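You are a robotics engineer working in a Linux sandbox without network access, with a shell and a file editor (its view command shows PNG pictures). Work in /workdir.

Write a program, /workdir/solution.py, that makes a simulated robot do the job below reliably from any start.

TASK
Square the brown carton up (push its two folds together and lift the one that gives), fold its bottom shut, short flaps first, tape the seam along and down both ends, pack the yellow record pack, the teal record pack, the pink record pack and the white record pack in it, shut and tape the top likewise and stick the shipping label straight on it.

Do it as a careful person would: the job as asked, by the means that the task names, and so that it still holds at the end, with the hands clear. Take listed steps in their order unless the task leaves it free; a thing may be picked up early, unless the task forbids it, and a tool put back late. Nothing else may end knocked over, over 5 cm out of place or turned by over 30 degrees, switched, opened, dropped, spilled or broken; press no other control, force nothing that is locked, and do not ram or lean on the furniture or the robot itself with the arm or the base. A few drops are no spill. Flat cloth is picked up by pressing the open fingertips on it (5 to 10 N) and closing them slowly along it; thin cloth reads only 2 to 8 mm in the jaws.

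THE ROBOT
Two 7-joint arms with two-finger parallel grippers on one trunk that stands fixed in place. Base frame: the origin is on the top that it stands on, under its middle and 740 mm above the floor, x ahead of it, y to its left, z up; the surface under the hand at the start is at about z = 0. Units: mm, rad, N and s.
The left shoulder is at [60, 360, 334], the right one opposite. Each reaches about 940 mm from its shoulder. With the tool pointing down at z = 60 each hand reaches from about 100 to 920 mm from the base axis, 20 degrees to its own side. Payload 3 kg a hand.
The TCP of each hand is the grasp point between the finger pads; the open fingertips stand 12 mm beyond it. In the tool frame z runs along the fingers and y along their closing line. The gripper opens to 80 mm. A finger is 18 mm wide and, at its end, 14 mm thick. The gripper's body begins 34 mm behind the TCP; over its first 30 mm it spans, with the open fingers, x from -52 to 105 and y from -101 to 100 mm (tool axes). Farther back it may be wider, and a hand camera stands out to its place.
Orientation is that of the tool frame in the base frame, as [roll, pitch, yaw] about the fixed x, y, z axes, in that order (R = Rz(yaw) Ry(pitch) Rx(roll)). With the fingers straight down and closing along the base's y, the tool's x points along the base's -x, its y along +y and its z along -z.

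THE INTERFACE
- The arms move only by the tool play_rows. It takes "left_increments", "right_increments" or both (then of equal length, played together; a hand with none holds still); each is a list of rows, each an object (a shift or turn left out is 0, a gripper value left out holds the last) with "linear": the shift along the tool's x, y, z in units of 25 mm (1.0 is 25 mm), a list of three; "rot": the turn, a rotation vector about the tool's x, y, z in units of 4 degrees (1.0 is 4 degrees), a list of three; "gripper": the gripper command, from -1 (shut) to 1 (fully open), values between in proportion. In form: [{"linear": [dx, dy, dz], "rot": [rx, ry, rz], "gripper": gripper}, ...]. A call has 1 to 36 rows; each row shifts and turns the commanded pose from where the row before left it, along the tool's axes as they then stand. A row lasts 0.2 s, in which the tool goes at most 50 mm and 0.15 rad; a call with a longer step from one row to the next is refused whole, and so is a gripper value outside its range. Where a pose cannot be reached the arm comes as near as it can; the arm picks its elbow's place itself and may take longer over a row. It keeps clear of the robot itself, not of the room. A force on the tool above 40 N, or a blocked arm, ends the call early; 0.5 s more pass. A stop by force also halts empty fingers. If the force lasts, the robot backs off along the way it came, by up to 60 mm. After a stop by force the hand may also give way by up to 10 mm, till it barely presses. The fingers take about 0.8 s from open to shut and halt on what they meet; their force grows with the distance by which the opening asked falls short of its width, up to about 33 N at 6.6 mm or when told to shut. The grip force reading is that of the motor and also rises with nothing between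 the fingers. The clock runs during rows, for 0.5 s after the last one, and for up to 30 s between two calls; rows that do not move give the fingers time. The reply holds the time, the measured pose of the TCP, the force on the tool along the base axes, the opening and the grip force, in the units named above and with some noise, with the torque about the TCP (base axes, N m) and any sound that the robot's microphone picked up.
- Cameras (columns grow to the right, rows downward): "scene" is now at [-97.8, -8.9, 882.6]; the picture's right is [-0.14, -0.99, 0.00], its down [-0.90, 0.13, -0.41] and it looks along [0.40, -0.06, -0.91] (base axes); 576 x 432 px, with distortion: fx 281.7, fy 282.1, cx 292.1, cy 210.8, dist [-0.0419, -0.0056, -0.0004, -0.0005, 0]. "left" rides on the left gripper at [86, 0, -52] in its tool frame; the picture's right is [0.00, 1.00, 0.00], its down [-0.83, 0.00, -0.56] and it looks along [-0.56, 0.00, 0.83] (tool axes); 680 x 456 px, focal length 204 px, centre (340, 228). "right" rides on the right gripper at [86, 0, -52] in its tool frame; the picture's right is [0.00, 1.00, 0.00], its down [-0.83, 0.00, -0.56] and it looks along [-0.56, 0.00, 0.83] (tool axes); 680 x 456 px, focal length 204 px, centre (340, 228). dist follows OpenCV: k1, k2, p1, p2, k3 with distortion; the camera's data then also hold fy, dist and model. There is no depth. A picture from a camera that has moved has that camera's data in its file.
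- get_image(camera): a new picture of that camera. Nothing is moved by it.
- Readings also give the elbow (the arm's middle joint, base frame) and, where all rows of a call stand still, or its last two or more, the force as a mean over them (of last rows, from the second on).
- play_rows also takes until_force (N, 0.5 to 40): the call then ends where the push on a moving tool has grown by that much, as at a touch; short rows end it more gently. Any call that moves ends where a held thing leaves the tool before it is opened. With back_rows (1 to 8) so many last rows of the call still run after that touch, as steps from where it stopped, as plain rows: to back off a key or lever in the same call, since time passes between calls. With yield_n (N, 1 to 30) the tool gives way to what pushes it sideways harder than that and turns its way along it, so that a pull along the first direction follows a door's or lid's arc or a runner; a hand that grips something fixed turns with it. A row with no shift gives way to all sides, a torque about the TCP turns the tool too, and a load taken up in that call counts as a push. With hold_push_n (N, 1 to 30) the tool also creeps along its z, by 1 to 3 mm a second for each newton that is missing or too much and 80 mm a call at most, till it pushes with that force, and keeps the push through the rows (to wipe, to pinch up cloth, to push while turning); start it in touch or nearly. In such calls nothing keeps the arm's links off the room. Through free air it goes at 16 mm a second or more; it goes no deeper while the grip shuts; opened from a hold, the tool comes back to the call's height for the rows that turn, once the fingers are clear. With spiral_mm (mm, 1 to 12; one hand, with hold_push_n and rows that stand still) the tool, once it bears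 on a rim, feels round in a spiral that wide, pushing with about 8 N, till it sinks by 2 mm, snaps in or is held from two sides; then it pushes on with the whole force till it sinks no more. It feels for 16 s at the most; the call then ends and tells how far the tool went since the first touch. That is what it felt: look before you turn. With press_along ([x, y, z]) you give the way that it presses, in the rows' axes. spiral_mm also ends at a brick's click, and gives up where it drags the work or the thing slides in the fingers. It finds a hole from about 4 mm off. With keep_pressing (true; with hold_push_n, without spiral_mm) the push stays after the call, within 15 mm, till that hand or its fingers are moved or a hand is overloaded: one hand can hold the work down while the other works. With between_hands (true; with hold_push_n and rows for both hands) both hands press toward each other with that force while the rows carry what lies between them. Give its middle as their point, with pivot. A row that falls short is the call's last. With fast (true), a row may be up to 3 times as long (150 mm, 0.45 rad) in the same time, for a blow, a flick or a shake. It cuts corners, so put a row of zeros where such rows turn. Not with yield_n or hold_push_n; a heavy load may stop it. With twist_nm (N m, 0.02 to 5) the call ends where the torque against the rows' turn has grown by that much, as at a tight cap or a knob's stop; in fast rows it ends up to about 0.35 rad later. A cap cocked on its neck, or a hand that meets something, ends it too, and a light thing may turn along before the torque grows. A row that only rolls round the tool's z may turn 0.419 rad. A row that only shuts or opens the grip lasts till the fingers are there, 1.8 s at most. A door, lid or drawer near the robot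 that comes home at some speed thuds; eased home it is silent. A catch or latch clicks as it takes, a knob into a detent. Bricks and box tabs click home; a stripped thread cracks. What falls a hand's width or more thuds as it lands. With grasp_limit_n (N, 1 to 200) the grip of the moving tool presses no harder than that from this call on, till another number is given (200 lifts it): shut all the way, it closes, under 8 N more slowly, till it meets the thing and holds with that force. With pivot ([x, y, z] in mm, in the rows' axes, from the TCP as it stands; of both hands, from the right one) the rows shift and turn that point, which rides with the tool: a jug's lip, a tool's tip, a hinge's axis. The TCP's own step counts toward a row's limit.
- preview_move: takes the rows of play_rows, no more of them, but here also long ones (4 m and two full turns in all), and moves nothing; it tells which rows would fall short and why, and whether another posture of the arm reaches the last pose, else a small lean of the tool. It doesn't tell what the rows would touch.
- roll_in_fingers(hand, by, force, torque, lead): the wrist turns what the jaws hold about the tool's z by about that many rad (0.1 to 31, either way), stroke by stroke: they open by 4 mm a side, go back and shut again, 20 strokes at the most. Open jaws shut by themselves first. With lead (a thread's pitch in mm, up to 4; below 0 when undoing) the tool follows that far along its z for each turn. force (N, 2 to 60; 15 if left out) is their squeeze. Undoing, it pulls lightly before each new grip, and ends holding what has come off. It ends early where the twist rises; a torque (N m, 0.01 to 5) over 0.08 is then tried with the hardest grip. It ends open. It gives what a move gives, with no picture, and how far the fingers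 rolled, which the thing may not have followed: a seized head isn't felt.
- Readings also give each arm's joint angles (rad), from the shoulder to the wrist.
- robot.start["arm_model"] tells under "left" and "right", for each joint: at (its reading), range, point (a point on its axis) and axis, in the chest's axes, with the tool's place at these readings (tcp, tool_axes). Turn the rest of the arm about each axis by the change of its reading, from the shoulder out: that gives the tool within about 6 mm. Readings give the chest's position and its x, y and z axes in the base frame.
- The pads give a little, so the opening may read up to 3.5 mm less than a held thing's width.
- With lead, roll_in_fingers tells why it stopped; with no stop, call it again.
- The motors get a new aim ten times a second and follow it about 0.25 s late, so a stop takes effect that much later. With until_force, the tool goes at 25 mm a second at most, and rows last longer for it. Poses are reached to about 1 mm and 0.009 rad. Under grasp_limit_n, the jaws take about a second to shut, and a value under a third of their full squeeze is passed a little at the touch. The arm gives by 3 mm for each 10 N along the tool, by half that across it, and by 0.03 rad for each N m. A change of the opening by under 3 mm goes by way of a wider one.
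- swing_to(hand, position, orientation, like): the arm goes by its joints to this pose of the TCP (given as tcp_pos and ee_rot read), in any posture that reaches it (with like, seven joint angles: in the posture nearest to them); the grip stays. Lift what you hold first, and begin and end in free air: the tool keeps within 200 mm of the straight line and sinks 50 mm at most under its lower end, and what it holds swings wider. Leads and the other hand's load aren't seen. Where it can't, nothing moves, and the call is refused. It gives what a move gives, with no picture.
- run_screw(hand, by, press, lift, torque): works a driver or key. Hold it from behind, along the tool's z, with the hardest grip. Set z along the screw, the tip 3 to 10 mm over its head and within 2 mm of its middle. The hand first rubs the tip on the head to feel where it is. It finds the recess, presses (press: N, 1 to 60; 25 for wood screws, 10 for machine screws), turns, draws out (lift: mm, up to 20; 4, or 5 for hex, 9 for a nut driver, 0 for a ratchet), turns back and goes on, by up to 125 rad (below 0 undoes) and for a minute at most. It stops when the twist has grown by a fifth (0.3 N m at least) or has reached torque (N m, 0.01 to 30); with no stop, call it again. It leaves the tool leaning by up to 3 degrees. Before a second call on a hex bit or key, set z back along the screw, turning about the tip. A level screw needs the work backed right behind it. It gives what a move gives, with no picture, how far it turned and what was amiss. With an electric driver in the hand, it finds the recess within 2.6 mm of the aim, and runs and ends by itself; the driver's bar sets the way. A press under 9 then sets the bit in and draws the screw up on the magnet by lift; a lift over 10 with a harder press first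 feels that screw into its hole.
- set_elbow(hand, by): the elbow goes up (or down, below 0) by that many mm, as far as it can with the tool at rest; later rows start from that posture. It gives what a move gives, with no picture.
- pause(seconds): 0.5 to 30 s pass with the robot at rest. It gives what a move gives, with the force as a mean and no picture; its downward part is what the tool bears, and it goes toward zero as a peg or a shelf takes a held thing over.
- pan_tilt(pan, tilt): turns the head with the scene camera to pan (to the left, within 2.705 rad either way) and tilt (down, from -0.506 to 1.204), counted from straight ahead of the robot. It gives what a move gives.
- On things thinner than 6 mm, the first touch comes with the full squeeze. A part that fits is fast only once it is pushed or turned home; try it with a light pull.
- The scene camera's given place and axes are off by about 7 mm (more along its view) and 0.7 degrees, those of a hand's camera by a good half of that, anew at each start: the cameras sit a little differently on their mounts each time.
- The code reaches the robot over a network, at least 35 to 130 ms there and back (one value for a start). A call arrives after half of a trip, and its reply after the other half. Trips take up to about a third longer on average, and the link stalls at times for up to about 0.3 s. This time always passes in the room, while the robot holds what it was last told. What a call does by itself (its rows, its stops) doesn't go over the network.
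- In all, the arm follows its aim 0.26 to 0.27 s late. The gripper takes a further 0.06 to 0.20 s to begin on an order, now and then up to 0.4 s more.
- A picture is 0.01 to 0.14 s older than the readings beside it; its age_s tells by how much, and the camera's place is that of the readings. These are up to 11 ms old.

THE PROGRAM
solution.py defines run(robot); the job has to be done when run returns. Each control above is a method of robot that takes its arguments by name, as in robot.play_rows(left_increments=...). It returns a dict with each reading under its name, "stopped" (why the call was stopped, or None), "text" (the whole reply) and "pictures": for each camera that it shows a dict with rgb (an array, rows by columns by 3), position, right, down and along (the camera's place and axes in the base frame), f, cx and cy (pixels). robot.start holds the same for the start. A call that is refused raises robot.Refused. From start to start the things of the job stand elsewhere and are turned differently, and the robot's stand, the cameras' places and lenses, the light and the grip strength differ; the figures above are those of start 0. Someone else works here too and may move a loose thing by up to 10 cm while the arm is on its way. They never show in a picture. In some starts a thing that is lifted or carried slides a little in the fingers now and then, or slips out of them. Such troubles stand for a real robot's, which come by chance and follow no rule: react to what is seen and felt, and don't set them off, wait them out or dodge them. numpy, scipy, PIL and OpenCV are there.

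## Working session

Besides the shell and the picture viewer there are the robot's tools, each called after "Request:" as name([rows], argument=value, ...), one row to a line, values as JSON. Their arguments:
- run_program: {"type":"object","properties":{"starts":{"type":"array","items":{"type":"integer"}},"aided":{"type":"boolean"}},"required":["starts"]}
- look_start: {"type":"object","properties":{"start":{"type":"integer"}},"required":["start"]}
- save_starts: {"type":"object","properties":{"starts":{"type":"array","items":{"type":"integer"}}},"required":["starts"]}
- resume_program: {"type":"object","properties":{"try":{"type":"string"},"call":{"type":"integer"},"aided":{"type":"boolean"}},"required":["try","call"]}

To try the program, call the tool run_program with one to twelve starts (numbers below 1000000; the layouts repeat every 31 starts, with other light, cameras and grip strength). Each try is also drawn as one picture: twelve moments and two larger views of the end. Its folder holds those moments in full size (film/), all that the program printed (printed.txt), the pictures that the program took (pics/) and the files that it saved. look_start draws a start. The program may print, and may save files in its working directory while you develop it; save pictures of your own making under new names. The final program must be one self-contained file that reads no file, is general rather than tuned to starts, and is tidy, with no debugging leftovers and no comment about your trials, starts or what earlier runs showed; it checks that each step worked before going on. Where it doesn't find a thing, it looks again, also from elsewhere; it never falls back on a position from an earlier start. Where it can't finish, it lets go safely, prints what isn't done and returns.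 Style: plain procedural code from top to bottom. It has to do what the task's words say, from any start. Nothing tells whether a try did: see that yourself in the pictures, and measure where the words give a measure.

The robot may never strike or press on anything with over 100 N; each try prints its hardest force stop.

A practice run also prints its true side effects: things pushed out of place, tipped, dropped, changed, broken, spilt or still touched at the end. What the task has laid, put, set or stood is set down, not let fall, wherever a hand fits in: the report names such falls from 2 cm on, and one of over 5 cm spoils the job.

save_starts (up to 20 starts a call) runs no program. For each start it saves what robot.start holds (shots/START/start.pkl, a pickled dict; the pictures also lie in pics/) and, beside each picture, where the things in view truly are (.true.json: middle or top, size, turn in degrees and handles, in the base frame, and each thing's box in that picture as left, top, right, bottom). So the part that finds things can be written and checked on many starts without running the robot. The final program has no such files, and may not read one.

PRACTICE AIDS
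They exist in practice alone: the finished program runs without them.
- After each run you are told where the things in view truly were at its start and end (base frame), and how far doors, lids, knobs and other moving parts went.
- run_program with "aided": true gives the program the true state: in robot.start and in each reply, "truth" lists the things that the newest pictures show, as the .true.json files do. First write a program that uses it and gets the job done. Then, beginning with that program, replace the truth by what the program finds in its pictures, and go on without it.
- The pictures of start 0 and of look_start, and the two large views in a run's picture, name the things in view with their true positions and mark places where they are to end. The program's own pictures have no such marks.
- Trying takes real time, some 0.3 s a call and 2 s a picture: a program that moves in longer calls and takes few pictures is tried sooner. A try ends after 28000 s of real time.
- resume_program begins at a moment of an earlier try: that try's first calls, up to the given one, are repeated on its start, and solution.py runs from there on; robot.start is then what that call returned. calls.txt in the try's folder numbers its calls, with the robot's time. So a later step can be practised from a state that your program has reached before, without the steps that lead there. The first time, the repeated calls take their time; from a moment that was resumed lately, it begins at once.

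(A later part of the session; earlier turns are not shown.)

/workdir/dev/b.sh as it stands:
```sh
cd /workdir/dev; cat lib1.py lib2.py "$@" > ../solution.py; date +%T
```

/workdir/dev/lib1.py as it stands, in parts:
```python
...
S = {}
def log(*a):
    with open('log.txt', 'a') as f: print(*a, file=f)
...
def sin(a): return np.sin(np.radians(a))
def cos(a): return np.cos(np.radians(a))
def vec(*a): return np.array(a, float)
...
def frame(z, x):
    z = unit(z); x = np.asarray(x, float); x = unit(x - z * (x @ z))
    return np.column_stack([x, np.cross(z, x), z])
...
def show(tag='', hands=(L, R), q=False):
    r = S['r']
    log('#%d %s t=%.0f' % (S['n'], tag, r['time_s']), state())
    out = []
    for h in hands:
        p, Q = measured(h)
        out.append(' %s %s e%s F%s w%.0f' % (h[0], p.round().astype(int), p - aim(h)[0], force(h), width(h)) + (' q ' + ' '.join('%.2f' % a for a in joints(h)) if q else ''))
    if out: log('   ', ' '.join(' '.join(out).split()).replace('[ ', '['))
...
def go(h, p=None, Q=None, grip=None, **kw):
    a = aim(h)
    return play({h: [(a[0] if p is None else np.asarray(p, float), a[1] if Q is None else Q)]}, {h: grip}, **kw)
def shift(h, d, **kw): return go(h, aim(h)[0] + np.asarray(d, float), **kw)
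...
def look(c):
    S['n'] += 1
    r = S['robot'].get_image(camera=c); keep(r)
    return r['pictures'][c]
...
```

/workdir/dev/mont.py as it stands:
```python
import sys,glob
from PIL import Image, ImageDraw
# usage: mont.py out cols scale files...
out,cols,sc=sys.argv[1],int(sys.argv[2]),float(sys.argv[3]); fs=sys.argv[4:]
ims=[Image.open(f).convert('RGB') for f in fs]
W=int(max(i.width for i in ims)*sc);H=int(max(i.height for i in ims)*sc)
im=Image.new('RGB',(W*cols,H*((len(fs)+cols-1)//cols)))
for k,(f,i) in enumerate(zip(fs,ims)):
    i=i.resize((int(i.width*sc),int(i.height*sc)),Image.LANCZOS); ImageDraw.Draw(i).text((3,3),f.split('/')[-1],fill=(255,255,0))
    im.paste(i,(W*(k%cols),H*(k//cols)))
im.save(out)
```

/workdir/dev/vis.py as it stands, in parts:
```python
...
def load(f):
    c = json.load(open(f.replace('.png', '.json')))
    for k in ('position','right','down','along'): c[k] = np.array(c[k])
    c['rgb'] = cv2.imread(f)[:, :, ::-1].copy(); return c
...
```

```bash
cd /workdir/dev; cat lib1.py; cat lib2.py
```

```text
import json, pickle
import numpy as np
import cv2
from scipy.spatial.transform import Rotation as Rot
np.set_printoptions(precision=1, suppress=True, linewidth=200)
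L, R = 'left', 'right'
X, Y, Z = np.eye(3)
S = {}
def log(*a):
    with open('log.txt', 'a') as f: print(*a, file=f)
def unit(v):
    v = np.asarray(v, float); return v / np.linalg.norm(v)
def rot(axis, deg): return Rot.from_rotvec(unit(axis) * np.radians(deg)).as_matrix()
def Rz(a): return rot(Z, a)
def Ry(a): return rot(Y, a)
def Rx(a): return rot(X, a)
def sin(a): return np.sin(np.radians(a))
def cos(a): return np.cos(np.radians(a))
def vec(*a): return np.array(a, float)
DOWN = np.diag([-1., 1., -1.])
def frame(z, x):
    z = unit(z); x = np.asarray(x, float); x = unit(x - z * (x @ z))
    return np.column_stack([x, np.cross(z, x), z])
def measured(h):
    r = S['r']
    return np.array(r[h + '_tcp_pos'], float), Rot.from_euler('xyz', r[h + '_ee_rot']).as_matrix()
def init(robot):
    S['robot'] = robot; S['n'] = 0; S['r'] = robot.start; S['truth'] = {'leaflet': dict(centre=[540,-180,133], yaw=-90), 'shipping label': dict(centre=[324,-470,75], yaw=-90)}
    if 'time_s' not in robot.start: note(robot.pause(seconds=0.5))
    S['aim'] = {h: measured(h) for h in (L, R)}
    keep(robot.start)
def keep(r):
    S['fresh'] = {t['name']: t for t in r.get('truth', [])}
    S['truth'].update(S['fresh'])
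def note(r):
    S['r'] = r; S['n'] += 1; keep(r)
    return r
def aim(h): return S['aim'][h]
def force(h): return np.array(S['r'].get(h + '_mean force', S['r'][h + '_ft_force']))
def width(h): return S['r'][h + '_width']
def joints(h): return np.array(S['r'][h + '_joint angles'])
def state():
    out = []
    for n, t in sorted(S['fresh'].items()):
        if n == 'brown carton' or ('gun' in n and S.get('gun')): out.append('%s %s y%d t%d' % (n.split()[-1], np.array(t['centre'], int), t['yaw'], t['tilt']))
        elif 'carton' in n and 'now' in t: out.append('%s=%.0f' % (''.join(w[0] for w in n.split()[2:]).replace('tf','T').replace('bf','B'), t['now'] + 0.))
    return ' '.join(out)
def show(tag='', hands=(L, R), q=False):
    r = S['r']
    log('#%d %s t=%.0f' % (S['n'], tag, r['time_s']), state())
    out = []
    for h in hands:
        p, Q = measured(h)
        out.append(' %s %s e%s F%s w%.0f' % (h[0], p.round().astype(int), p - aim(h)[0], force(h), width(h)) + (' q ' + ' '.join('%.2f' % a for a in joints(h)) if q else ''))
    if out: log('   ', ' '.join(' '.join(out).split()).replace('[ ', '['))
def interp(a, b, n):
    (p0, R0), (p1, R1) = a, b
    rv = Rot.from_matrix(R0.T @ R1).as_rotvec()
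    return [(p0 + (np.asarray(p1) - p0) * k / n, R0 @ Rot.from_rotvec(rv * k / n).as_matrix()) for k in range(1, n + 1)]
def steps(a, b, v, w):
    return max(1, int(np.ceil(max(np.linalg.norm(np.asarray(b[0]) - a[0]) / v, Rot.from_matrix(a[1].T @ b[1]).magnitude() / w) - 1e-6)))
def to_rows(start, path, grip=None):
    rows = []; p0, R0 = start
    for p, Q in path:
        row = {'linear': (R0.T @ (p - p0) / 25).tolist(), 'rot': (np.degrees(Rot.from_matrix(R0.T @ Q).as_rotvec()) / 4).tolist()}
        if grip is not None: row['gripper'] = grip / 40 - 1
        rows.append(row); p0, R0 = p, Q
    return rows
def play(ways, grips={}, v=45, w=0.14, rest=0, **kw):
    """ways: {hand: [(p, R), ...]}"""
    paths = {h: [aim(h)] for h in ways}
    for k in range(len(next(iter(ways.values())))):
        n = max(steps(paths[h][-1], ways[h][k], v, w) for h in ways)
        for h in ways: paths[h] += interp(paths[h][-1], ways[h][k], n)
    for h in ways: paths[h] += [paths[h][-1]] * rest
    N = len(paths[h])
    for i in range(1, N, 36):
        args = {h + '_increments': to_rows(aim(h), paths[h][i:i + 36], grips.get(h)) for h in ways}
        r = note(S['robot'].play_rows(**args, **kw))
        extra = [k for k in r if k not in KNOWN and 'allow' not in k and not k.startswith('stopped')]
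        if extra: log('  #%d' % S['n'], {k: r[k] for k in extra})
        for h in ways: S['aim'][h] = paths[h][min(i + 35, N - 1)]
        if r['stopped']:
            if "row's line" in r['stopped']:
                for h in ways:
                    fine = [f for a, b in zip(paths[h][i - 1:i + 35], paths[h][i:i + 36]) for f in interp(a, b, steps(a, b, .2, .01))]
                    S['aim'][h] = fine[np.argmin(np.linalg.norm(np.array([f[0] for f in fine]) - measured(h)[0], axis=1))]
            else:
                log('  #%d STOP' % S['n'], r['stopped'])
                for h in ways: S['aim'][h] = measured(h)
                if S.get('strict', True): show('stop', q=True); snap(); raise RuntimeError('stop')
            return False
        if any('out of reach' in k for k in r):
            for h in ways: S['aim'][h] = measured(h)
            show('SHORT', q=True); snap()
            raise RuntimeError('short')
        if 'hold_push_n' in kw or 'yield_n' in kw:
            for h in ways: S['aim'][h] = (measured(h)[0], aim(h)[1])
    return True
KNOWN = ['stops so far', 'stopped', 'text', 'time_s', 'chest position', 'chest axes', 'head pan, tilt', 'truth', 'pictures'] + [h + k for h in (L, R) for k in ('_tcp_pos', '_ee_rot', '_ft_force', '_wrist_torque', '_width', '_grasp_force', '_joint angles', '_elbow', '_mean force')]
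def go(h, p=None, Q=None, grip=None, **kw):
    a = aim(h)
    return play({h: [(a[0] if p is None else np.asarray(p, float), a[1] if Q is None else Q)]}, {h: grip}, **kw)
def shift(h, d, **kw): return go(h, aim(h)[0] + np.asarray(d, float), **kw)
def swing(h, p, Q, like=None):
    kw = {} if like is None else {'like': [float(a) for a in like]}
    r = note(S['robot'].swing_to(hand=h, position=[float(a) for a in p], orientation=Rot.from_matrix(Q).as_euler('xyz').tolist(), **kw))
    S['aim'][h] = (np.asarray(p, float), Q)
    if r['stopped']: log('  swing STOP', r['stopped']); S['aim'][h] = measured(h)
def pause(s): note(S['robot'].pause(seconds=s))
def look(c):
    S['n'] += 1
    r = S['robot'].get_image(camera=c); keep(r)
    return r['pictures'][c]
def cam_pose(eye, target, up):
    al = unit(np.asarray(target, float) - eye); dn = -np.asarray(up, float); dn = unit(dn - al * (dn @ al))
    x = -0.826 * dn - 0.563 * al; z = -0.563 * dn + 0.826 * al
    Q = frame(z, x)
    return np.asarray(eye, float) - Q @ np.array([86, 0, -52.]), Q
def true_flat():
    t = S['truth']['brown carton inside']; u = Rz(t['yaw']) @ X; v = np.cross(Z, u)
    return vec(*t['top'][:2], 0) + 96.5 * v - 105 * u, u, v
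def snap(*cams):
    for c in cams or (L, R, 'scene'): look(c)
def settle(*hands):
    want = {h: [aim(h)] for h in hands}
    for h in hands: S['aim'][h] = measured(h)
    play(want)
def run(robot):
    init(robot)
    try: main(robot)
    except RuntimeError as e: log('ABORT', e)
    except Exception:
        import traceback; log(traceback.format_exc()[-900:])
LO = np.array([-2.862,-1.728,-2.862,0.105,-2.862,-0.576,-3.648]); HI = np.array([2.862,1.728,2.862,3.037,2.862,3.124,2.077])
SH = {L: vec(60,360,334), R: vec(60,-360,334)}; SG = {L: -1, R: 1}
def rz(a):
    a=np.asarray(a,float);c,s=np.cos(a),np.sin(a);o=np.zeros_like(a);return np.stack([c,-s,o,s,c,o,o,o,o+1],-1).reshape(a.shape+(3,3))
def ry(a):
    a=np.asarray(a,float);c,s=np.cos(a),np.sin(a);o=np.zeros_like(a);return np.stack([c,o,s,o,o+1,o,-s,o,c],-1).reshape(a.shape+(3,3))
def chain(h, q):
    """origins (...,7,3) and axes (...,7,3,3) of the seven links; the last is the tool"""
    q = np.asarray(q, float); M = []; m = np.eye(3)
    for k in range(7):
        m = m @ (ry(q[..., k]) if k % 2 else rz(SG[h] * q[..., k])); M.append(m)
    E = SH[h] + M[2] @ vec(82.5, 0, 316); W = E + M[3] @ vec(-82.5, 0, 384); s = SH[h] + 0 * E
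    return np.stack([s, s, s, E, W, W, W + M[5] @ vec(-88, 0, 207)], -2), np.stack(M, -3)
def wrap(a): return (a+np.pi)%(2*np.pi)-np.pi
def ik(h,p,Q,n=115,margin=0.):
    g=SG[h]; q7=np.linspace(LO[6],HI[6],n); R6=Q@rz(-g*q7); W=p-R6@vec(-88,0,207)
    d=np.einsum('nji,nj->ni',R6,SH[h]-W); D2=(d**2).sum(1); l1=np.hypot(82.5,316); l2=np.hypot(82.5,384)
    out=[]
    with np.errstate(invalid='ignore'):
        q4=np.arccos((D2-l1*l1-l2*l2)/(2*l1*l2))+np.arctan2(82.5,316)+np.arctan2(82.5,384)
        d4=vec(82.5,0,-384)-ry(-q4)@vec(82.5,0,316)
        for s in (1,-1):
            q6=wrap(-np.arctan2(d[:,0],d[:,2])+s*np.arccos(d4[:,2]/np.hypot(d[:,0],d[:,2]))-1.3)+1.3
            e=np.einsum('nij,nj->ni',ry(q6),d); q5=wrap(np.arctan2(0,d4[:,0])-np.arctan2(e[:,1],e[:,0]))
            R3=R6@ry(-q6)@rz(-q5)@ry(-q4)
            for t in (1,-1):
                q2=t*np.arccos(np.clip(R3[:,2,2],-1,1)); q1=np.arctan2(t*R3[:,1,2],t*R3[:,0,2]); q3=np.arctan2(t*R3[:,2,1],-t*R3[:,2,0])
                out.append(np.stack([g*q1,q2,g*q3,q4,g*q5,q6,q7],1))
    q=np.vstack(out); return q[((q>=LO+margin)&(q<=HI-margin)).all(1)]
def follow(h, q, p, Q):
    for _ in range(3):
        O, M = chain(h, q)
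        axes = np.where(np.arange(7)[:, None] % 2, M[..., 1], SG[h] * M[..., 2])
        J = np.concatenate([np.cross(axes, O[:, 6:] - O) / 1000, axes], -1)
        e = np.hstack([(p - O[:, 6]) / 1000, np.cross(M[:, 6], Q, axis=-2).sum(-1) / 2])
        q = q + (J @ np.linalg.solve(J.swapaxes(1, 2) @ J + 1e-5 * np.eye(6), e[..., None]))[..., 0]
    return q
def seg(link, a, b, r, n): return [(link, *p, r) for p in np.linspace(a, b, n)]
def body(w=80):
    s = seg(6, (0, w/2+7, 3), (0, w/2+16, -30), 9, 3) + seg(6, (0, -w/2-7, 3), (0, -w/2-16, -30), 9, 3)
    s += seg(6, (0,-82,-54), (0,82,-54), 21, 7) + seg(6, (0,-80,-90), (0,80,-90), 22, 5) + [(6,0,0,-85,32), (6,-36,0,-65,21), (6,93,0,-66,20), (6,60,0,-87,8), (6,-45,45,-138,24)]
    s += seg(6, (0,0,-135), (0,0,-255), 46, 4)
    s += seg(4, (0,-5,0), (0,75,0), 50, 3) + seg(4, (0,85,-50), (0,60,-160), 32, 3) + seg(4, (0,0,-200), (0,0,-310), 56, 3)
    s += seg(3, (0,-55,0), (0,55,0), 58, 3) + seg(2, (0,0,250), (0,0,90), 58, 3) + seg(0, (0,-65,0), (0,65,0), 60, 3) + seg(0, (0,0,-100), (0,0,-300), 62, 4)
    return np.array(s)
NF, NH, NW = 6, 27, 30
def balls(h, q, w=80):
    O, M = chain(h, q); b = body(w); k = b[:, 0].astype(int)
    return O[..., k, :] + (M[..., k, :, :] @ b[:, 1:4, None])[..., 0], b[:, 4]
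def box(c, size, Q=np.eye(3), name='', col=(120,160,200)): return dict(c=np.array(c,float), h=np.array(size,float)/2, Q=Q, name=name, col=col)
def gap(c, r, b):
    d = np.abs((c - b['c']) @ b['Q']) - b['h']
    return np.linalg.norm(np.maximum(d, 0), axis=-1) + np.minimum(d.max(-1), 0) - r
def apart(c, r, c2, r2): return (np.linalg.norm(c[..., :, None, :] - c2[..., None, :, :], axis=-1) - r[:, None] - r2).min((-1, -2))
def dense(way):
    out = [way[0]]
    for b in way[1:]: out += interp(out[-1], b, steps(out[-1], b, 25, .12))
    return out
def trace(h, q, way):
    out = [np.atleast_2d(q)]
    for p, Q in dense(way)[1:]: out.append(follow(h, out[-1], p, Q))
    return np.array(out)
POST = [box((0, 0, 450), (80, 80, 900), name='post', col=(60,60,60)), box((20, 0, 60), (150, 110, 120), name='foot', col=(60,60,60))]
def room():
    B = POST + [box((300,-150,-20),(900,1400,40),name='table',col=(200,220,230))]
    for n, t in S['truth'].items():
        if 'pack' in n: B.append(box(t['centre'], t['size'], Rz(t['yaw']), n.split()[0], (160,160,60)))
    t = S['truth']['shipping label']; Q = Rz(t['yaw']); B.append(box(t['centre'] + Q @ vec(0,26,-37.5), (120,118,75), Q, 'feeder', (70,70,70)))
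    t = S['truth']['leaflet']; Q = Rz(t['yaw']); B += [box(t['centre'], (420,6,320), Q @ Rx(-35), 'leaflet', (235,235,235)), box(t['centre'] + Q @ vec(0, 155, 300), (2000, 100, 1500), Q, 'wall', None)]
    return B
def rate(h, T, boxes):
    lim = np.minimum(T - LO, HI - T).min((0, 2)); c, r = balls(h, T)
    env = np.min([gap(c[..., NH:-4, :], r[NH:-4], b).min((0, 2)) for b in boxes], 0)
    own = apart(c[..., :NW, :], r[:NW], c[..., -10:, :], r[-10:]).min(0)
    inward = (SG[h] * (chain(h, T)[0][..., 3, 1] - SH[h][1])).max(0)
    return lim, env, own, inward
def choose(h, way, boxes=(), near=None, say=True):
    qs = ik(h, *way[0], n=230, margin=.02); keep = []
    for q in qs:
        if all(np.abs(q - k).max() > .12 for k in keep): keep.append(q)
    if not keep: raise RuntimeError('no posture')
    T = trace(h, np.array(keep), way); lim, env, own, inward = rate(h, T, room() + list(boxes))
    near = vec(0, 0, 0, 2.3, 0, 1.2, -.8) if near is None else near
    cost = np.exp(-np.maximum(lim, -1) / .04) + np.exp(-env / 12) + np.exp(-own / 12) + .02 * np.linalg.norm(T[0] - near, axis=1) + (np.maximum(inward - 60, 0) / 250) ** 2
    k = np.argmin(cost)
    if say: log('   choose', h, 'lim %.2f env %.0f own %.0f in %.0f' % (lim[k], env[k], own[k], inward[k]), ' '.join('%.2f' % a for a in T[0, k]), '->', ' '.join('%.2f' % a for a in T[-1, k]))
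    return T[:, k]

def other(h): return L if h == R else R
def clearance(h, q, boxes):
    c, r = balls(h, q); c2, r2 = balls(other(h), joints(other(h)))
    base = c[..., -10:, :], r[-10:]; tool = c[..., :NW, :], r[:NW]; c, r = c[..., :-7, :], r[:-7]
    load = S.get('load', {}).get(h)
    if load is not None:
        O, M = chain(h, q); p = O[..., 6:, :] + load[:, :3] @ M[..., 6, :, :].swapaxes(-1, -2)
        c, r = np.concatenate([c, p], -2), np.r_[r, load[:, 3]]; tool = np.concatenate([tool[0], p], -2), np.r_[tool[1], load[:, 3]]
    return np.min([gap(c, r, b).min(-1) for b in boxes] + [apart(c, r, c2, r2), apart(*tool, *base)], 0)
def route(h, goal, boxes):
    start = joints(h); ends = clearance(h, np.array([start, goal]), boxes); rng = np.random.default_rng(0)
    def free(a, b):
        q = np.linspace(a, b, int(np.abs(b - a).max() / .06) + 2)
        need = np.minimum(30, np.minimum(ends[0] - 3 + 25 * np.linalg.norm(q - start, axis=1), ends[1] - 3 + 25 * np.linalg.norm(q - goal, axis=1)))
        return all((clearance(h, q[k::4], boxes) >= need[k::4]).all() for k in range(min(4, len(q))))
    if free(start, goal): return [start, goal]
    via = np.clip(start + (goal - start) * rng.uniform(0, 1, (600, 1)) + rng.normal(0, 1, (600, 7)) * np.linspace(.15, 1, 600)[:, None], LO + .1, HI - .1)
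    via = via[clearance(h, via, boxes) > 45]; via = via[np.argsort(np.linalg.norm(via - start, axis=1) + np.linalg.norm(via - goal, axis=1))]
    firsts, lasts = [], []
    for q in via:
        a, b = free(start, q), free(q, goal)
        if a and b: return [start, q, goal]
        for p, k in [(q, k) for k in lasts[:4] if a] + [(p, q) for p in firsts[:4] if b]:
            if free(p, k): return [start, p, k, goal]
        firsts += [q] * a; lasts += [q] * b
    raise RuntimeError('no route %s' % ends)
def legs(h, a, b):
    p = chain(h, np.linspace(a, b, 20))[0][:, 6]
    if np.linalg.norm(p - np.linspace(p[0], p[-1], 20), axis=1).max() < 160 and p[:, 2].min() > min(p[0, 2], p[-1, 2]) - 35: return [b]
    return legs(h, a, (a + b) / 2) + legs(h, (a + b) / 2, b)
def swing_q(h, q, depth=0):
    O, M = chain(h, q)
    try: swing(h, O[6], M[6], q)
    except S['robot'].Refused as e:
        log('   refused', e, np.round(q, 2).tolist())
        if depth == 3: raise RuntimeError('refused')
        swing_q(h, (joints(h) + q) / 2, depth + 1); swing_q(h, q, depth + 1)
    if np.abs(joints(h) - q).max() > .15: log('   swing missed', np.round(joints(h) - q, 2).tolist())
def hop(h, way, boxes=(), near=None):
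    goal = choose(h, way, boxes, near)[0]; path = route(h, goal, room() + list(boxes))
    qs = [q for a, b in zip(path, path[1:]) for q in legs(h, a, b)]
    for q in qs: swing_q(h, q)
    if len(qs) > 1: log('   route', len(path), len(qs))
```

```bash
cd /workdir/dev; cat e11.py; echo -----; cat e12.py; echo ----; cat off.py; cat ../shots/25/pics/000_scene.true.json 2>/dev/null | head -150; ls ../shots/25 ../shots/25/pics
```

```text
def main(robot):
    S['gun'] = True
    swing(R, *cam_pose(vec(330, -600, 330), vec(150, -580, 0), -X)); look(R)
    t = S['truth'][[n for n in S['truth'] if 'gun' in n][0]]; log(t)
    G = Rz(t['yaw']); o = vec(*t['centre']); lam = 33
    gp = vec(-42, -17, 7); gQ = frame(vec(sin(lam), 0, -cos(lam)), X); roller = vec(141, -51, 0)
    def hand(rp, G): return rp + G @ (gp - roller), G @ gQ
    def use(s, phi):
        u = -Z * cos(phi) - s * sin(phi); v = -s * cos(phi) + Z * sin(phi)
        return np.column_stack([u, v, np.cross(u, v)])
    r0 = o + G @ roller; s = unit(vec(1, 0, 0)); a = vec(380, -700, 12)
    way = [hand(r0 + 70 * Z, G), hand(r0, G), hand(r0 + 100 * Z, G), hand(a + 100 * Z, use(s, 0)), hand(a, use(s, 0)), hand(a + 120 * s, use(s, 0))]
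    hop(R, way); go(R, grip=50); settle(R)
    go(R, *way[1], v=15); go(R, grip=0, rest=5); show('grip', (R,), True); look(R)
    go(R, *way[2], v=15, rest=5); look(R); show('lift', (R,), True); log(S['r']['right_wrist_torque'], S['r']['right_grasp_force'])
    go(R, *way[3], rest=5); look(R); show('up', (R,), True); log(S['r']['right_wrist_torque'])
    hop(L, [cam_pose(vec(480, -330, 330), a + 50 * s, Z)])
    go(R, *hand(a + 10 * Z, use(s, 0))); look(L)
    go(R, *hand(a - 10 * Z, use(s, 0)), v=1.5, until_force=4); show('touch', (R,))
    shift(R, -3 * Z, rest=4); show('press', (R,)); look(L)
    for k in range(6):
        shift(R, 15 * s, v=5, rest=3); look(R); show('pull', (R,)); log(S['r']['right_wrist_torque'])
    look(L)
    for k in range(3):
        shift(R, 10 * Z, v=5, rest=3); show('lift', (R,))
    look(L); log(S['fresh'].keys())
-----
def main(robot):
    S['gun'] = True; lam = 33; look('scene')
    gp = vec(-42, -17, 7); gQ = frame(vec(sin(lam), 0, -cos(lam)), X); roller = vec(141, -51, 0)
    def hand(rp, G): return rp + G @ (gp - roller), G @ gQ
    def use(s, phi):
        u = -Z * cos(phi) - s * sin(phi); v = -s * cos(phi) + Z * sin(phi)
        return np.column_stack([u, v, np.cross(u, v)])
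    s = unit(vec(-1, .3, 0)); a = vec(380, -50, 22)
    S['load'] = {R: np.array([[*gQ.T @ (vec(*p) - gp), r] for *p, r in [(141,-51,0,32), (100,-25,0,35), (36,9,0,60), (-90,-17,0,20), (-140,-17,0,20)]])}
    hop(R, [hand(a + 200 * Z, use(s, 0)), hand(a, use(s, 0)), hand(a + 60 * s, use(s, 0))])
    go(R, *hand(a + 15 * Z, use(s, 0)))
    hop(L, [cam_pose(vec(480, 130, 290), a + 30 * s, Z)])
    look(L)
    go(R, *hand(a - 10 * Z, use(s, 0)), v=1.5, until_force=4); show('touch', (R,))
    shift(R, -3 * Z, rest=4); show('press', (R,)); look(L)
    for k in range(4):
        shift(R, 15 * s, v=5, rest=3); look(R); show('pull', (R,)); log(S['r']['right_wrist_torque'])
    look(L)
    for k in range(3):
        shift(R, 10 * Z, v=5, rest=3); show('lift', (R,))
    look(L); log(S['fresh'].keys())
----
import json, sys
sys.path.insert(0, "/workdir/dev")
exec(open('/workdir/dev/lib1.py').read()); exec(open('/workdir/dev/lib2.py').read())
log = print
from model import draw as _draw
def load(s):
    S['truth'] = {t['name']: t for c in ['scene','left','right'] for t in json.load(open(f'/workdir/shots/{s%31}/pics/000_{c}.true.json'))['things']}
def views(items, out='/tmp/m.png', vs=((0, 90), (20, 25), (180, 15)), sc=.42):
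    rows = []
    for qs, boxes in items:
        sp = [np.column_stack(balls(h, q)) for h, q in qs.items()]
        rows.append(np.hstack([_draw(sp, [b for b in boxes if b['name'] != 'post'], az, el, c=(250, -50, 250), sc=sc, size=(500, 380)) for az, el in vs]))
    cv2.imwrite(out, np.vstack(rows))
{"time_s": 0.0, "things": [{"name": "yellow record pack", "centre": [139.0, 155.0, 92.0], "size": [184.0, 32.0, 184.0], "yaw": -88.0, "tilt": 0, "foot_top_z": [0.0, 184.0], "box": [156, 259, 249, 307]}, {"name": "brown carton inside", "top": [117.0, -90.0, 94.0], "size": [198.0, 168.0], "yaw": -90.0}, {"name": "teal record pack", "centre": [219.0, 159.0, 92.0], "size": [184.0, 32.0, 184.0], "yaw": -91.0, "tilt": 0, "foot_top_z": [0.0, 184.0], "box": [153, 229, 243, 274]}, {"name": "pink record pack", "centre": [299.0, 155.0, 92.0], "size": [184.0, 32.0, 184.0], "yaw": -90.0, "tilt": 0, "foot_top_z": [0.0, 184.0], "box": [154, 200, 240, 241]}, {"name": "white record pack", "centre": [379.0, 159.0, 92.0], "size": [184.0, 32.0, 184.0], "yaw": -92.0, "tilt": 0, "foot_top_z": [0.0, 184.0], "box": [151, 175, 235, 216]}, {"name": "shipping label", "centre": [324.0, -470.0, 75.0], "size": [76.0, 114.0, 0.0], "yaw": -90.0, "tilt": 0, "foot_top_z": [75.0, 76.0], "box": [393, 161, 430, 198]}, {"name": "leaflet", "centre": [540.0, -180.0, 133.0], "size": [420.0, 193.0, 265.0], "yaw": -90.0, "tilt": 0, "foot_top_z": [0.0, 265.0], "box": [220, 73, 370, 190]}, {"name": "brown carton back top flap", "centre": [363.0, -270.0, 12.0], "handles": [[400.0, -270.0, 12.0]], "moves": "turns", "axis": [0.0, 1.0, 0.0], "pivot": [317.0, -270.0, 12.0], "now": 0.0, "shut_open": [90.0, 0.0], "box": [306, 174, 376, 211]}, {"name": "brown carton front top flap", "centre": [363.0, -90.0, 2.0], "handles": [[400.0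, -90.0, 2.0]], "moves": "turns", "axis": [0.0, -1.0, 0.0], "pivot": [317.0, -90.0, 2.0], "now": 0.0, "shut_open": [90.0, 0.0], "box": [250, 188, 313, 212]}, {"name": "brown carton left top flap", "centre": [359.0, -75.0, 9.0], "handles": [[396.0, -75.0, 9.0]], "moves": "turns", "axis": [0.0, 1.0, -0.03], "pivot": [313.0, -75.0, 9.0], "now": 0.0, "shut_open": [90.0, 0.0], "box": [251, 188, 312, 225]}, {"name": "label feeder", "centre": [350.0, -470.0, 38.0], "size": [120.0, 118.0, 75.0], "yaw": -90.0, "tilt": 0, "foot_top_z": [0.0, 75.0], "box": [377, 154, 432, 202]}, {"name": "brown carton back wall", "centre": [214.0, -270.0, 12.0], "moves": "turns", "axis": [-1.0, 0.0, 0.0], "pivot": [214.0, -375.0, 10.0], "now": 178.0, "shut_open": [90.0, 0.0], "box": [312, 197, 392, 277]}]}../shots/25:
pics
start.pkl

../shots/25/pics:
000_left.json
000_left.png
000_left.true.json
000_right.json
000_right.png
000_right.true.json
000_scene.json
000_scene.png
000_scene.true.json
```

View /workdir/start0/pics/000_scene.png

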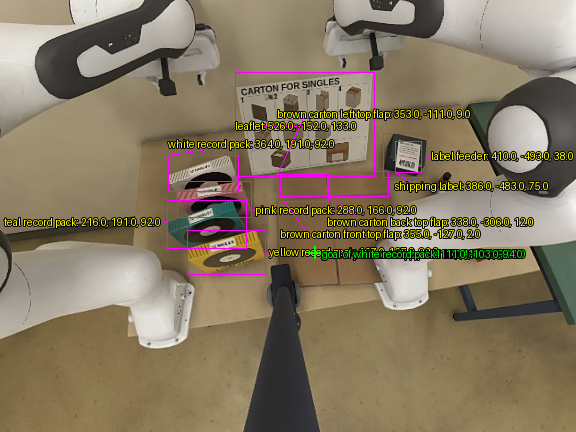

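```bash
cd /workdir; ls runs | tail -8; cat runs/030_start25/calls.txt | cut -c1-200; cat runs/030_start25/log.txt; ls runs/030_start25/pics; ls pics | head
```

```text
023_start25
024_start25
025_start25
026_start25
027_start25
028_start25
029_start25
030_start25
1 1.8 s swing_to
2 1.9 s get_image
3 6.8 s swing_to
4 8.0 s play_rows
5 8.9 s play_rows
6 10.5 s play_rows
7 12.7 s play_rows
8 12.8 s get_image
9 15.9 s play_rows
10 16.0 s get_image
11 18.2 s play_rows
12 18.3 s get_image
13 21.3 s swing_to
14 22.7 s swing_to
15 24.1 s swing_to
16 26.6 s swing_to
17 29.5 s swing_to
18 31.1 s play_rows
19 32.9 s swing_to
20 34.6 s swing_to
21 34.8 s get_image
22 38.6 s play_rows
23 40.2 s play_rows
24 40.3 s get_image
25 42.2 s play_rows
26 42.3 s get_image
27 44.1 s play_rows
28 44.2 s get_image
29 46.1 s play_rows
30 46.2 s get_image
31 48.0 s play_rows
32 48.1 s get_image
33 48.3 s get_image
34 50.7 s play_rows
35 52.3 s play_rows
36 53.9 s play_rows
37 54.0 s get_image
   choose right lim 0.25 env 194 own 135 in 21 0.64 -0.59 -0.01 2.68 1.29 0.55 -1.65 -> 0.77 -0.22 -0.02 2.79 2.21 0.55 -2.61
   refused it found no way there; nothing moved [0.17, -0.68, -0.55, 2.8, -0.24, 0.24, -1.43]
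   refused it found no way there; nothing moved [-0.08, -0.58, -0.67, 2.72, -1.54, -0.17, -1.36]
   refused it found no way there; nothing moved [-0.08, -0.58, -0.67, 2.72, -1.54, -0.17, -1.36]
   route 3 2
   choose left lim 0.88 env 59 own 310 in 1 -0.12 0.41 0.31 2.16 0.94 1.49 0.58 -> -0.12 0.41 0.31 2.16 0.94 1.49 0.58
  swing STOP stopped (left hand): the arm was blocked (hand on something outside); the commanded pose is now the measured one
   route 3 2
  #11 {'the left wrist leant on something, up to 14 N': '', 'hardest press of base, trunk or arm so far': '74 N'}
#11 touch t=39 bT=0 bw=178 fB=0 fT=0 lB=0 lT=0 lw=2 gun [429 -65 163] y-136 t90
    r [410 -67 204] e[-0.4 -0.9 0. ] F[0.2 1.3 -2.3] w22
  #12 {'the left wrist leant on something, up to 7 N': '', 'hardest press of base, trunk or arm so far': '74 N'}
#12 press t=40 bT=0 bw=178 fB=0 fT=0 lB=0 lT=0 lw=2 gun [429 -65 163] y-160 t90
    r [411 -67 203] e[0.1 -0.6 2.6] F[0.5 -0.1 3.8] w22
  #14 {'the left wrist leant on something, up to 6 N': '', 'hardest press of base, trunk or arm so far': '74 N'}
#15 pull t=42 bB=0 bT=0 bw=178 fB=0 fT=0 lB=0 lT=0 lw=2 gun [415 -59 163] y177 t90
    r [397 -62 203] e[0.5 0.7 2.4] F[0.8 0. 3.9] w22
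[0.03, 0.21, -0.01]
  #16 {'hardest press of base, trunk or arm so far': '74 N'}
#17 pull t=44 bB=0 bT=0 bw=178 fB=0 fT=0 lB=0 lT=0 lw=2 gun [400 -54 163] y176 t90
    r [381 -57 203] e[-0.5 1.2 2.2] F[0.9 0. 4.3] w22
[-0.01, 0.23, -0.03]
  #18 {'hardest press of base, trunk or arm so far': '74 N'}
#19 pull t=46 bB=0 bT=0 bw=178 fB=0 fT=0 lB=0 lT=0 lw=2 gun [386 -52 163] y-155 t90
    r [367 -54 203] e[-0.4 -0.3 2.4] F[0.7 0.3 2.6] w22
[-0.01, 0.16, 0.02]
  #20 {'hardest press of base, trunk or arm so far': '74 N'}
#21 pull t=48 bB=0 bT=0 bw=178 fB=0 fT=0 lB=0 lT=0 lw=2 gun [372 -47 163] y-161 t90
    r [353 -50 203] e[0.2 -0.7 2.2] F[0.7 0. 2.8] w22
[-0.01, 0.16, 0.03]
  #23 {'hardest press of base, trunk or arm so far': '74 N'}
#23 lift t=51 bB=0 bT=0 bw=178 fB=0 fT=0 lB=0 lT=0 lw=2 gun [372 -47 169] y-129 t90
    r [353 -50 210] e[0. -0.5 -1. ] F[-0.1 -0.1 -4.2] w22
  #24 {'hardest press of base, trunk or arm so far': '74 N'}
#24 lift t=52 bB=0 bT=0 bw=178 fB=0 fT=0 lB=0 lT=0 lw=2 gun [372 -47 179] y-128 t90
    r [353 -49 219] e[0.2 -0.1 -1.1] F[0. -0. -4.1] w22
  #25 {'hardest press of base, trunk or arm so far': '74 N'}
#25 lift t=54 bB=0 bT=0 bw=178 fB=0 fT=0 lB=0 lT=0 lw=2 gun [372 -47 189] y-127 t90
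    r [353 -50 230] e[0. -0.5 -0.9] F[0.2 -0.1 -4.1] w22
dict_keys(['yellow record pack', 'brown carton inside', 'teal record pack', 'pink record pack', 'white record pack', 'shipping label', 'red tape gun', 'brown carton left top flap', 'brown carton front top flap', 'brown carton left wall', 'leaflet', 'brown carton back top flap', 'brown carton back wall', 'brown carton left bottom flap', 'brown carton front bottom flap', 'brown carton back bottom flap'])
017_scene.json
017_scene.png
032_left.json
032_left.png
036_left.json
036_left.png
038_right.json
038_right.png
040_right.json
040_right.png
043_right.json
043_right.png
045_right.json
045_right.png
046_left.json
046_left.png
051_left.json
051_left.png
```

```bash
cd /workdir; ls runs/026_start25/pics runs/027_start25/pics runs/028_start25/pics runs/029_start25/pics | grep png | tr '\n' ' '; python3 dev/mont.py /tmp/m.png 2 1 runs/030_start25/pics/036_left.png runs/030_start25/pics/038_right.png runs/026_start25/pics/002_right.png runs/030_start25/pics/051_left.png
```

```text
000_left.png 000_right.png 000_scene.png 002_right.png 010_right.png 012_right.png 015_right.png 018_left.png 022_left.png 024_right.png 027_right.png 029_right.png 031_right.png 034_right.png 036_right.png 037_left.png 042_left.png 013_scene.png 015_left.png 016_right.png 017_scene.png 017_scene.png 017_scene.png 
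```

View /tmp/m.png

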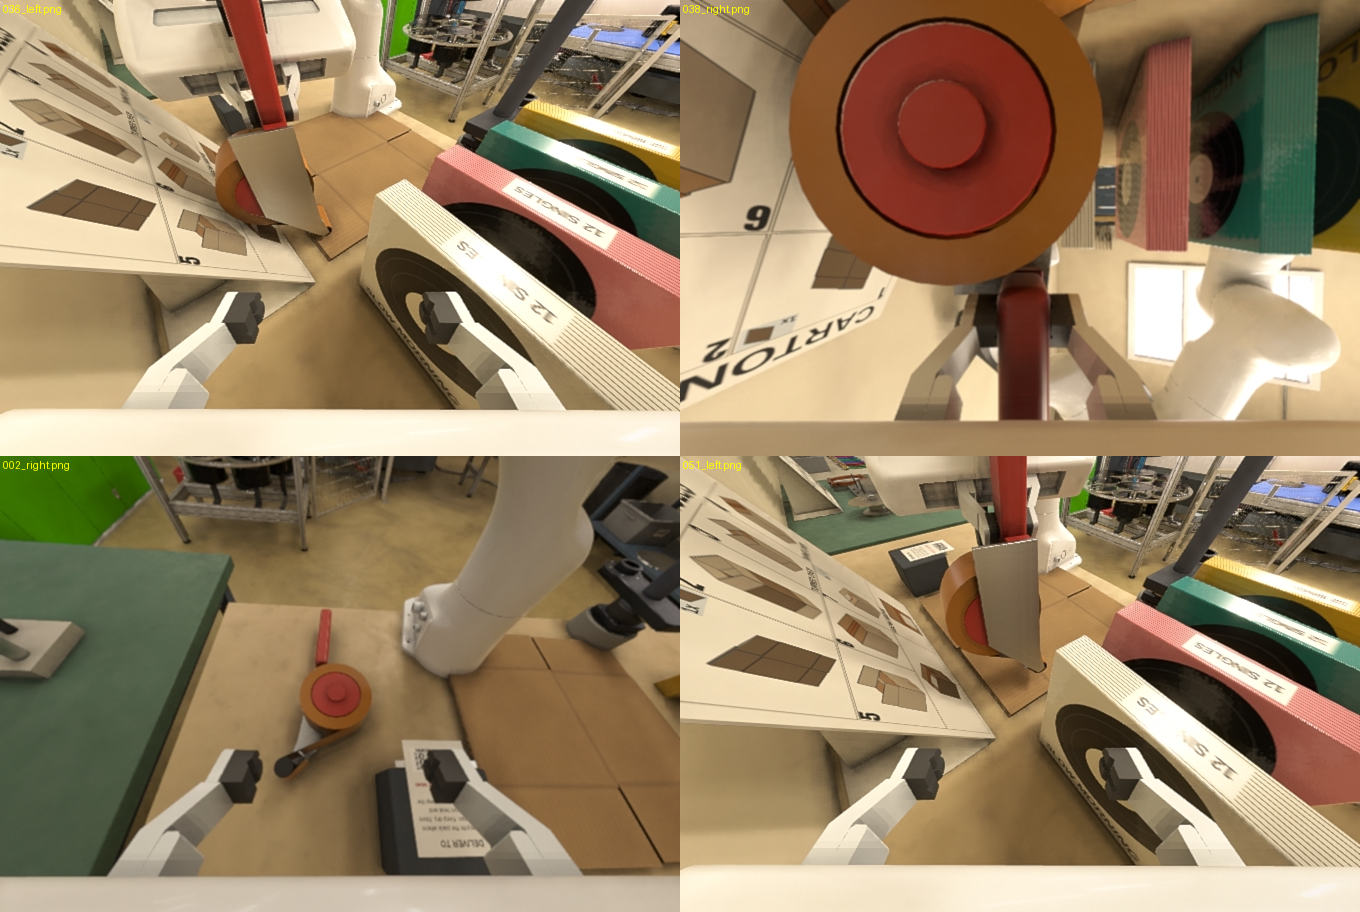

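```bash
cd /workdir; python3 - <<'E'
import glob,json,numpy as np
out=[]
for f in glob.glob('runs/*/pics/*_right.json')+glob.glob('runs/*/pics/*_left.json'):
    try: j=json.load(open(f))
    except: continue
    if 'position' not in j: continue
    p=np.array(j['position']); d=np.array([290,-630,29])-p
    out.append((np.linalg.norm(d), d@np.array(j['along'])/np.linalg.norm(d), f, p))
for o in sorted(out,key=lambda o:o[0])[:14]: print(o)
E
cat dev/vis.py
```

```text
(np.float64(124.2035023660766), np.float64(0.9191629690402443), 'runs/005_start0/pics/013_right.json', array([ 259.3, -682.9,  137.1]))
(np.float64(136.39475796378687), np.float64(0.912625469323748), 'runs/005_start0/pics/011_right.json', array([ 258.8, -680.5,  151.8]))
(np.float64(142.2378641571927), np.float64(0.1790715162303845), 'runs/026_start25/pics/024_right.json', array([ 361.6, -601.7,  148.6]))
(np.float64(149.17841666943644), np.float64(0.1677333796580406), 'runs/026_start25/pics/027_right.json', array([ 375. , -602.2,  148.4]))
(np.float64(154.2856441798783), np.float64(-0.014008173031836072), 'runs/006_start6/pics/010_right.json', array([ 332.9, -518.3,  126.4]))
(np.float64(154.46378216268047), np.float64(-0.0081675457012397), 'runs/006_start6/pics/006_right.json', array([ 332.4, -518.3,  126.9]))
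(np.float64(158.4660531470384), np.float64(0.1577125163634274), 'runs/026_start25/pics/029_right.json', array([ 390.2, -602.3,  148.6]))
(np.float64(162.4302311763423), np.float64(0.5835756639236136), 'runs/026_start25/pics/010_right.json', array([ 161.4, -615.1,  127.1]))
(np.float64(165.0396618997991), np.float64(0.9445086605584578), 'runs/005_start0/pics/006_right.json', array([ 277.7, -575.8,  184.4]))
(np.float64(169.1526233908301), np.float64(0.1494469284203275), 'runs/026_start25/pics/031_right.json', array([ 406.5, -602. ,  148.4]))
(np.float64(179.79947163437384), np.float64(0.1414285579865884), 'runs/026_start25/pics/034_right.json', array([ 421.3, -602. ,  148.6]))
(np.float64(189.51247980014404), np.float64(0.9429132064993654), 'runs/005_start0/pics/008_right.json', array([ 355.3, -579.2,  199.5]))
(np.float64(190.0218145371736), np.float64(0.12871695841645156), 'runs/026_start25/pics/036_right.json', array([ 435.3, -602.8,  148.4]))
(np.float64(192.1958636391533), np.float64(0.9153241733146333), 'runs/005_start0/pics/003_right.json', array([ 229.8, -582. ,  205.1]))
import json, numpy as np, cv2
def load(f):
    c = json.load(open(f.replace('.png', '.json')))
    for k in ('position','right','down','along'): c[k] = np.array(c[k])
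    c['rgb'] = cv2.imread(f)[:, :, ::-1].copy(); return c
def project(c, P):
    d = np.asarray(P, float) - c['position']
    z = d @ c['along']; x = d @ c['right'] / z; y = d @ c['down'] / z
    if 'dist' in c:
        k1,k2,p1,p2,k3 = c['dist']; r2 = x*x+y*y; g = 1+k1*r2+k2*r2**2+k3*r2**3
        x, y = x*g+2*p1*x*y+p2*(r2+2*x*x), y*g+p1*(r2+2*y*y)+2*p2*x*y
    return np.stack([c['cx']+c['f']*x, c['cy']+c.get('fy',c['f'])*y], -1), z
def ortho(c, O, U, V, ur, vr, sc=2, grid=20):
    u = np.arange(ur[0], ur[1], 1/sc); v = np.arange(vr[1], vr[0], -1/sc)
    P = np.array(O,float) + u[None,:,None]*np.array(U,float) + v[:,None,None]*np.array(V,float)
    px, z = project(c, P); px[z<=0] = -10
    im = cv2.remap(c['rgb'], px[...,0].astype('f'), px[...,1].astype('f'), cv2.INTER_CUBIC)[:,:,::-1].copy()
    if grid:
        o = im.copy()
        for a in range(int(np.ceil(ur[0]/grid))*grid, ur[1], grid):
            x = int((a-ur[0])*sc); cv2.line(o,(x,0),(x,im.shape[0]),(255,255,0),1)
        for a in range(int(np.ceil(vr[0]/grid))*grid, vr[1], grid):
            y = int((vr[1]-a)*sc); cv2.line(o,(0,y),(im.shape[1],y),(255,255,0),1)
        im = cv2.addWeighted(im,.75,o,.25,0)
        for a in range(int(np.ceil(ur[0]/grid))*grid, ur[1], grid): cv2.putText(im,str(a),(int((a-ur[0])*sc)+1,10),0,.35,(0,255,255))
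        for a in range(int(np.ceil(vr[0]/grid))*grid, vr[1], grid): cv2.putText(im,str(a),(0,int((vr[1]-a)*sc)-1),0,.35,(0,255,255))
    return im
```

```bash
cd /workdir; python3 - <<'E'
import cv2,numpy as np
fs=['runs/005_start0/pics/013_right.png','runs/005_start0/pics/006_right.png','runs/006_start6/pics/010_right.png','runs/005_start0/pics/008_right.png']
ims=[cv2.resize(cv2.imread(f)[80:360,160:520],None,fx=2,fy=2,interpolation=cv2.INTER_CUBIC) for f in fs]
cv2.imwrite('/tmp/m.png',np.vstack([np.hstack(ims[:2]),np.hstack(ims[2:])]))
E
```

```text
(no output)
```

View /tmp/m.png

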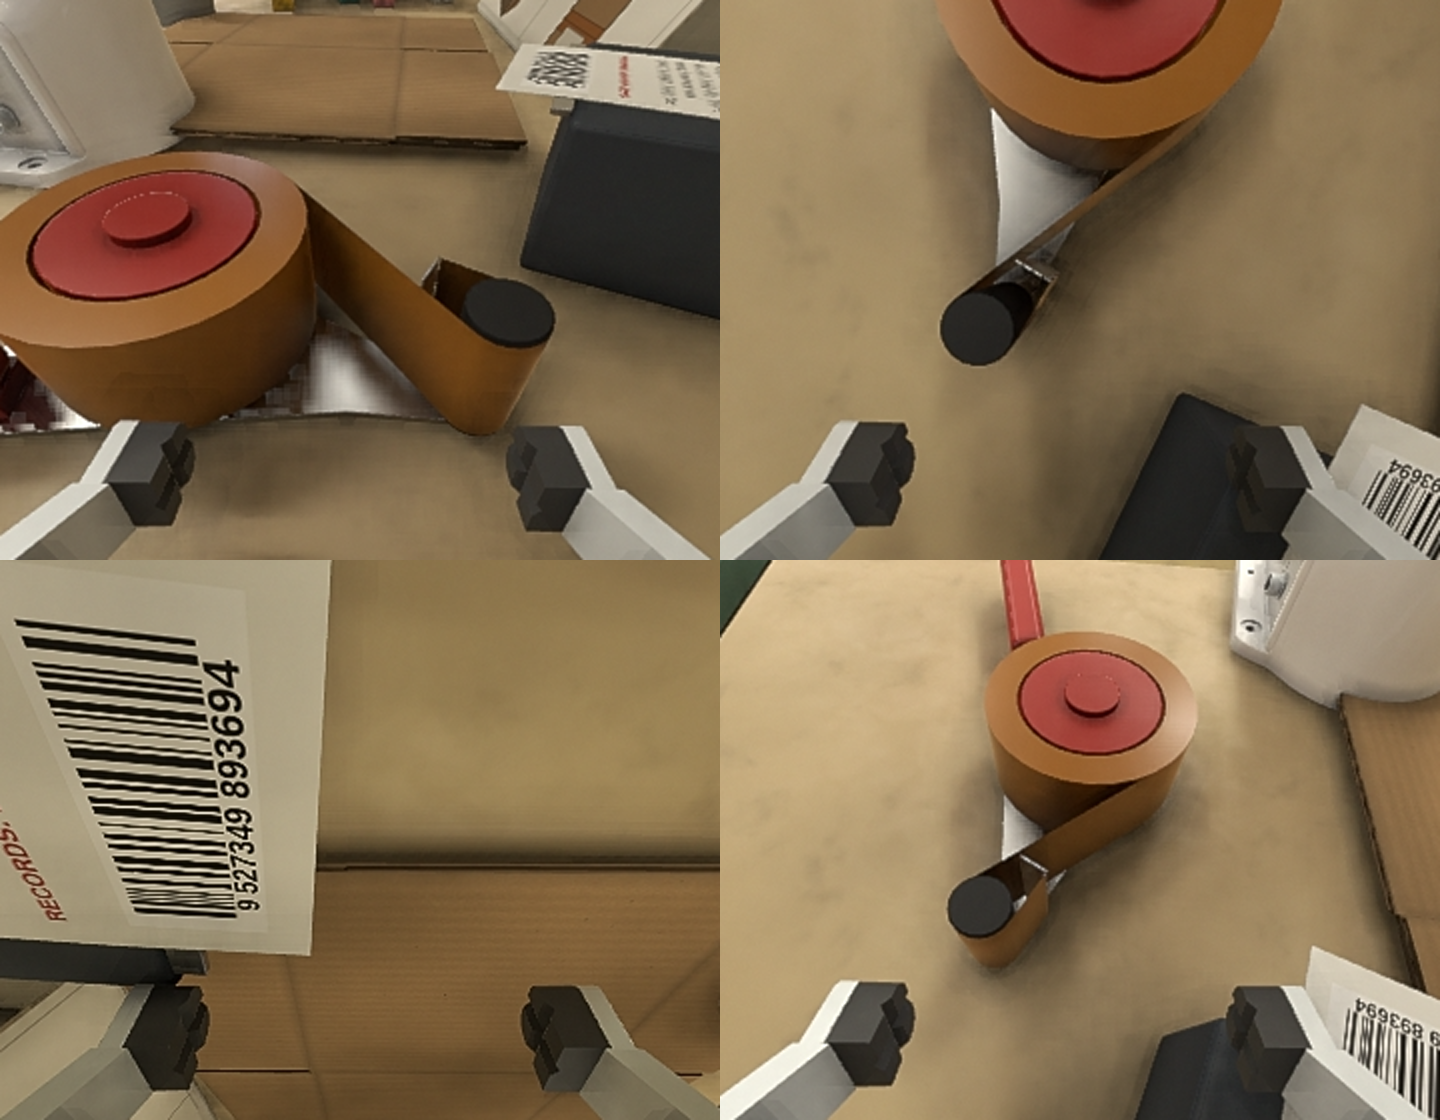

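```bash
cd /workdir/dev; cat > gun.py <<'E'
LAM = 33
GP = vec(-42, -17, 7); GQ = frame(vec(sin(LAM), 0, -cos(LAM)), X); ROLLER = vec(141, -51, 0)
def gunhand(rp, G): return rp + G @ (GP - ROLLER), G @ GQ
def use(s, phi):
    u = -Z * cos(phi) - s * sin(phi); v = -s * cos(phi) + Z * sin(phi)
    return np.column_stack([u, v, np.cross(u, v)])
GUNLOAD = np.array([[*GQ.T @ (vec(*p) - GP), r] for *p, r in [(141,-51,0,32), (100,-25,0,35), (36,9,0,60), (-90,-17,0,20), (-140,-17,0,20)]])
E
cat > e13.py <<'E'
def main(robot):
    S['gun'] = True; look('scene'); S['load'] = {R: GUNLOAD}
    s = -X; a = vec(305, -80, 24)
    for phi, y in ((45, -80), (20, -140)):
        a[1] = y
        go(R, *gunhand(a + 25 * Z, use(s, phi))); show('above', (R,), True)
        go(R, *gunhand(a - 10 * Z, use(s, phi)), v=1.5, until_force=4); show('touch', (R,))
        shift(R, -8 * Z, v=2, rest=4); show('press', (R,)); look(R)
        for k in range(3):
            shift(R, 20 * s, v=5, rest=3); show('pull', (R,)); log(S['r']['right_wrist_torque'])
        for k in range(3):
            shift(R, 12 * Z, v=5, rest=3); show('lift', (R,))
        look(R); look('scene')
E
./b.sh gun.py e13.py
```

```text
13:41:35
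```

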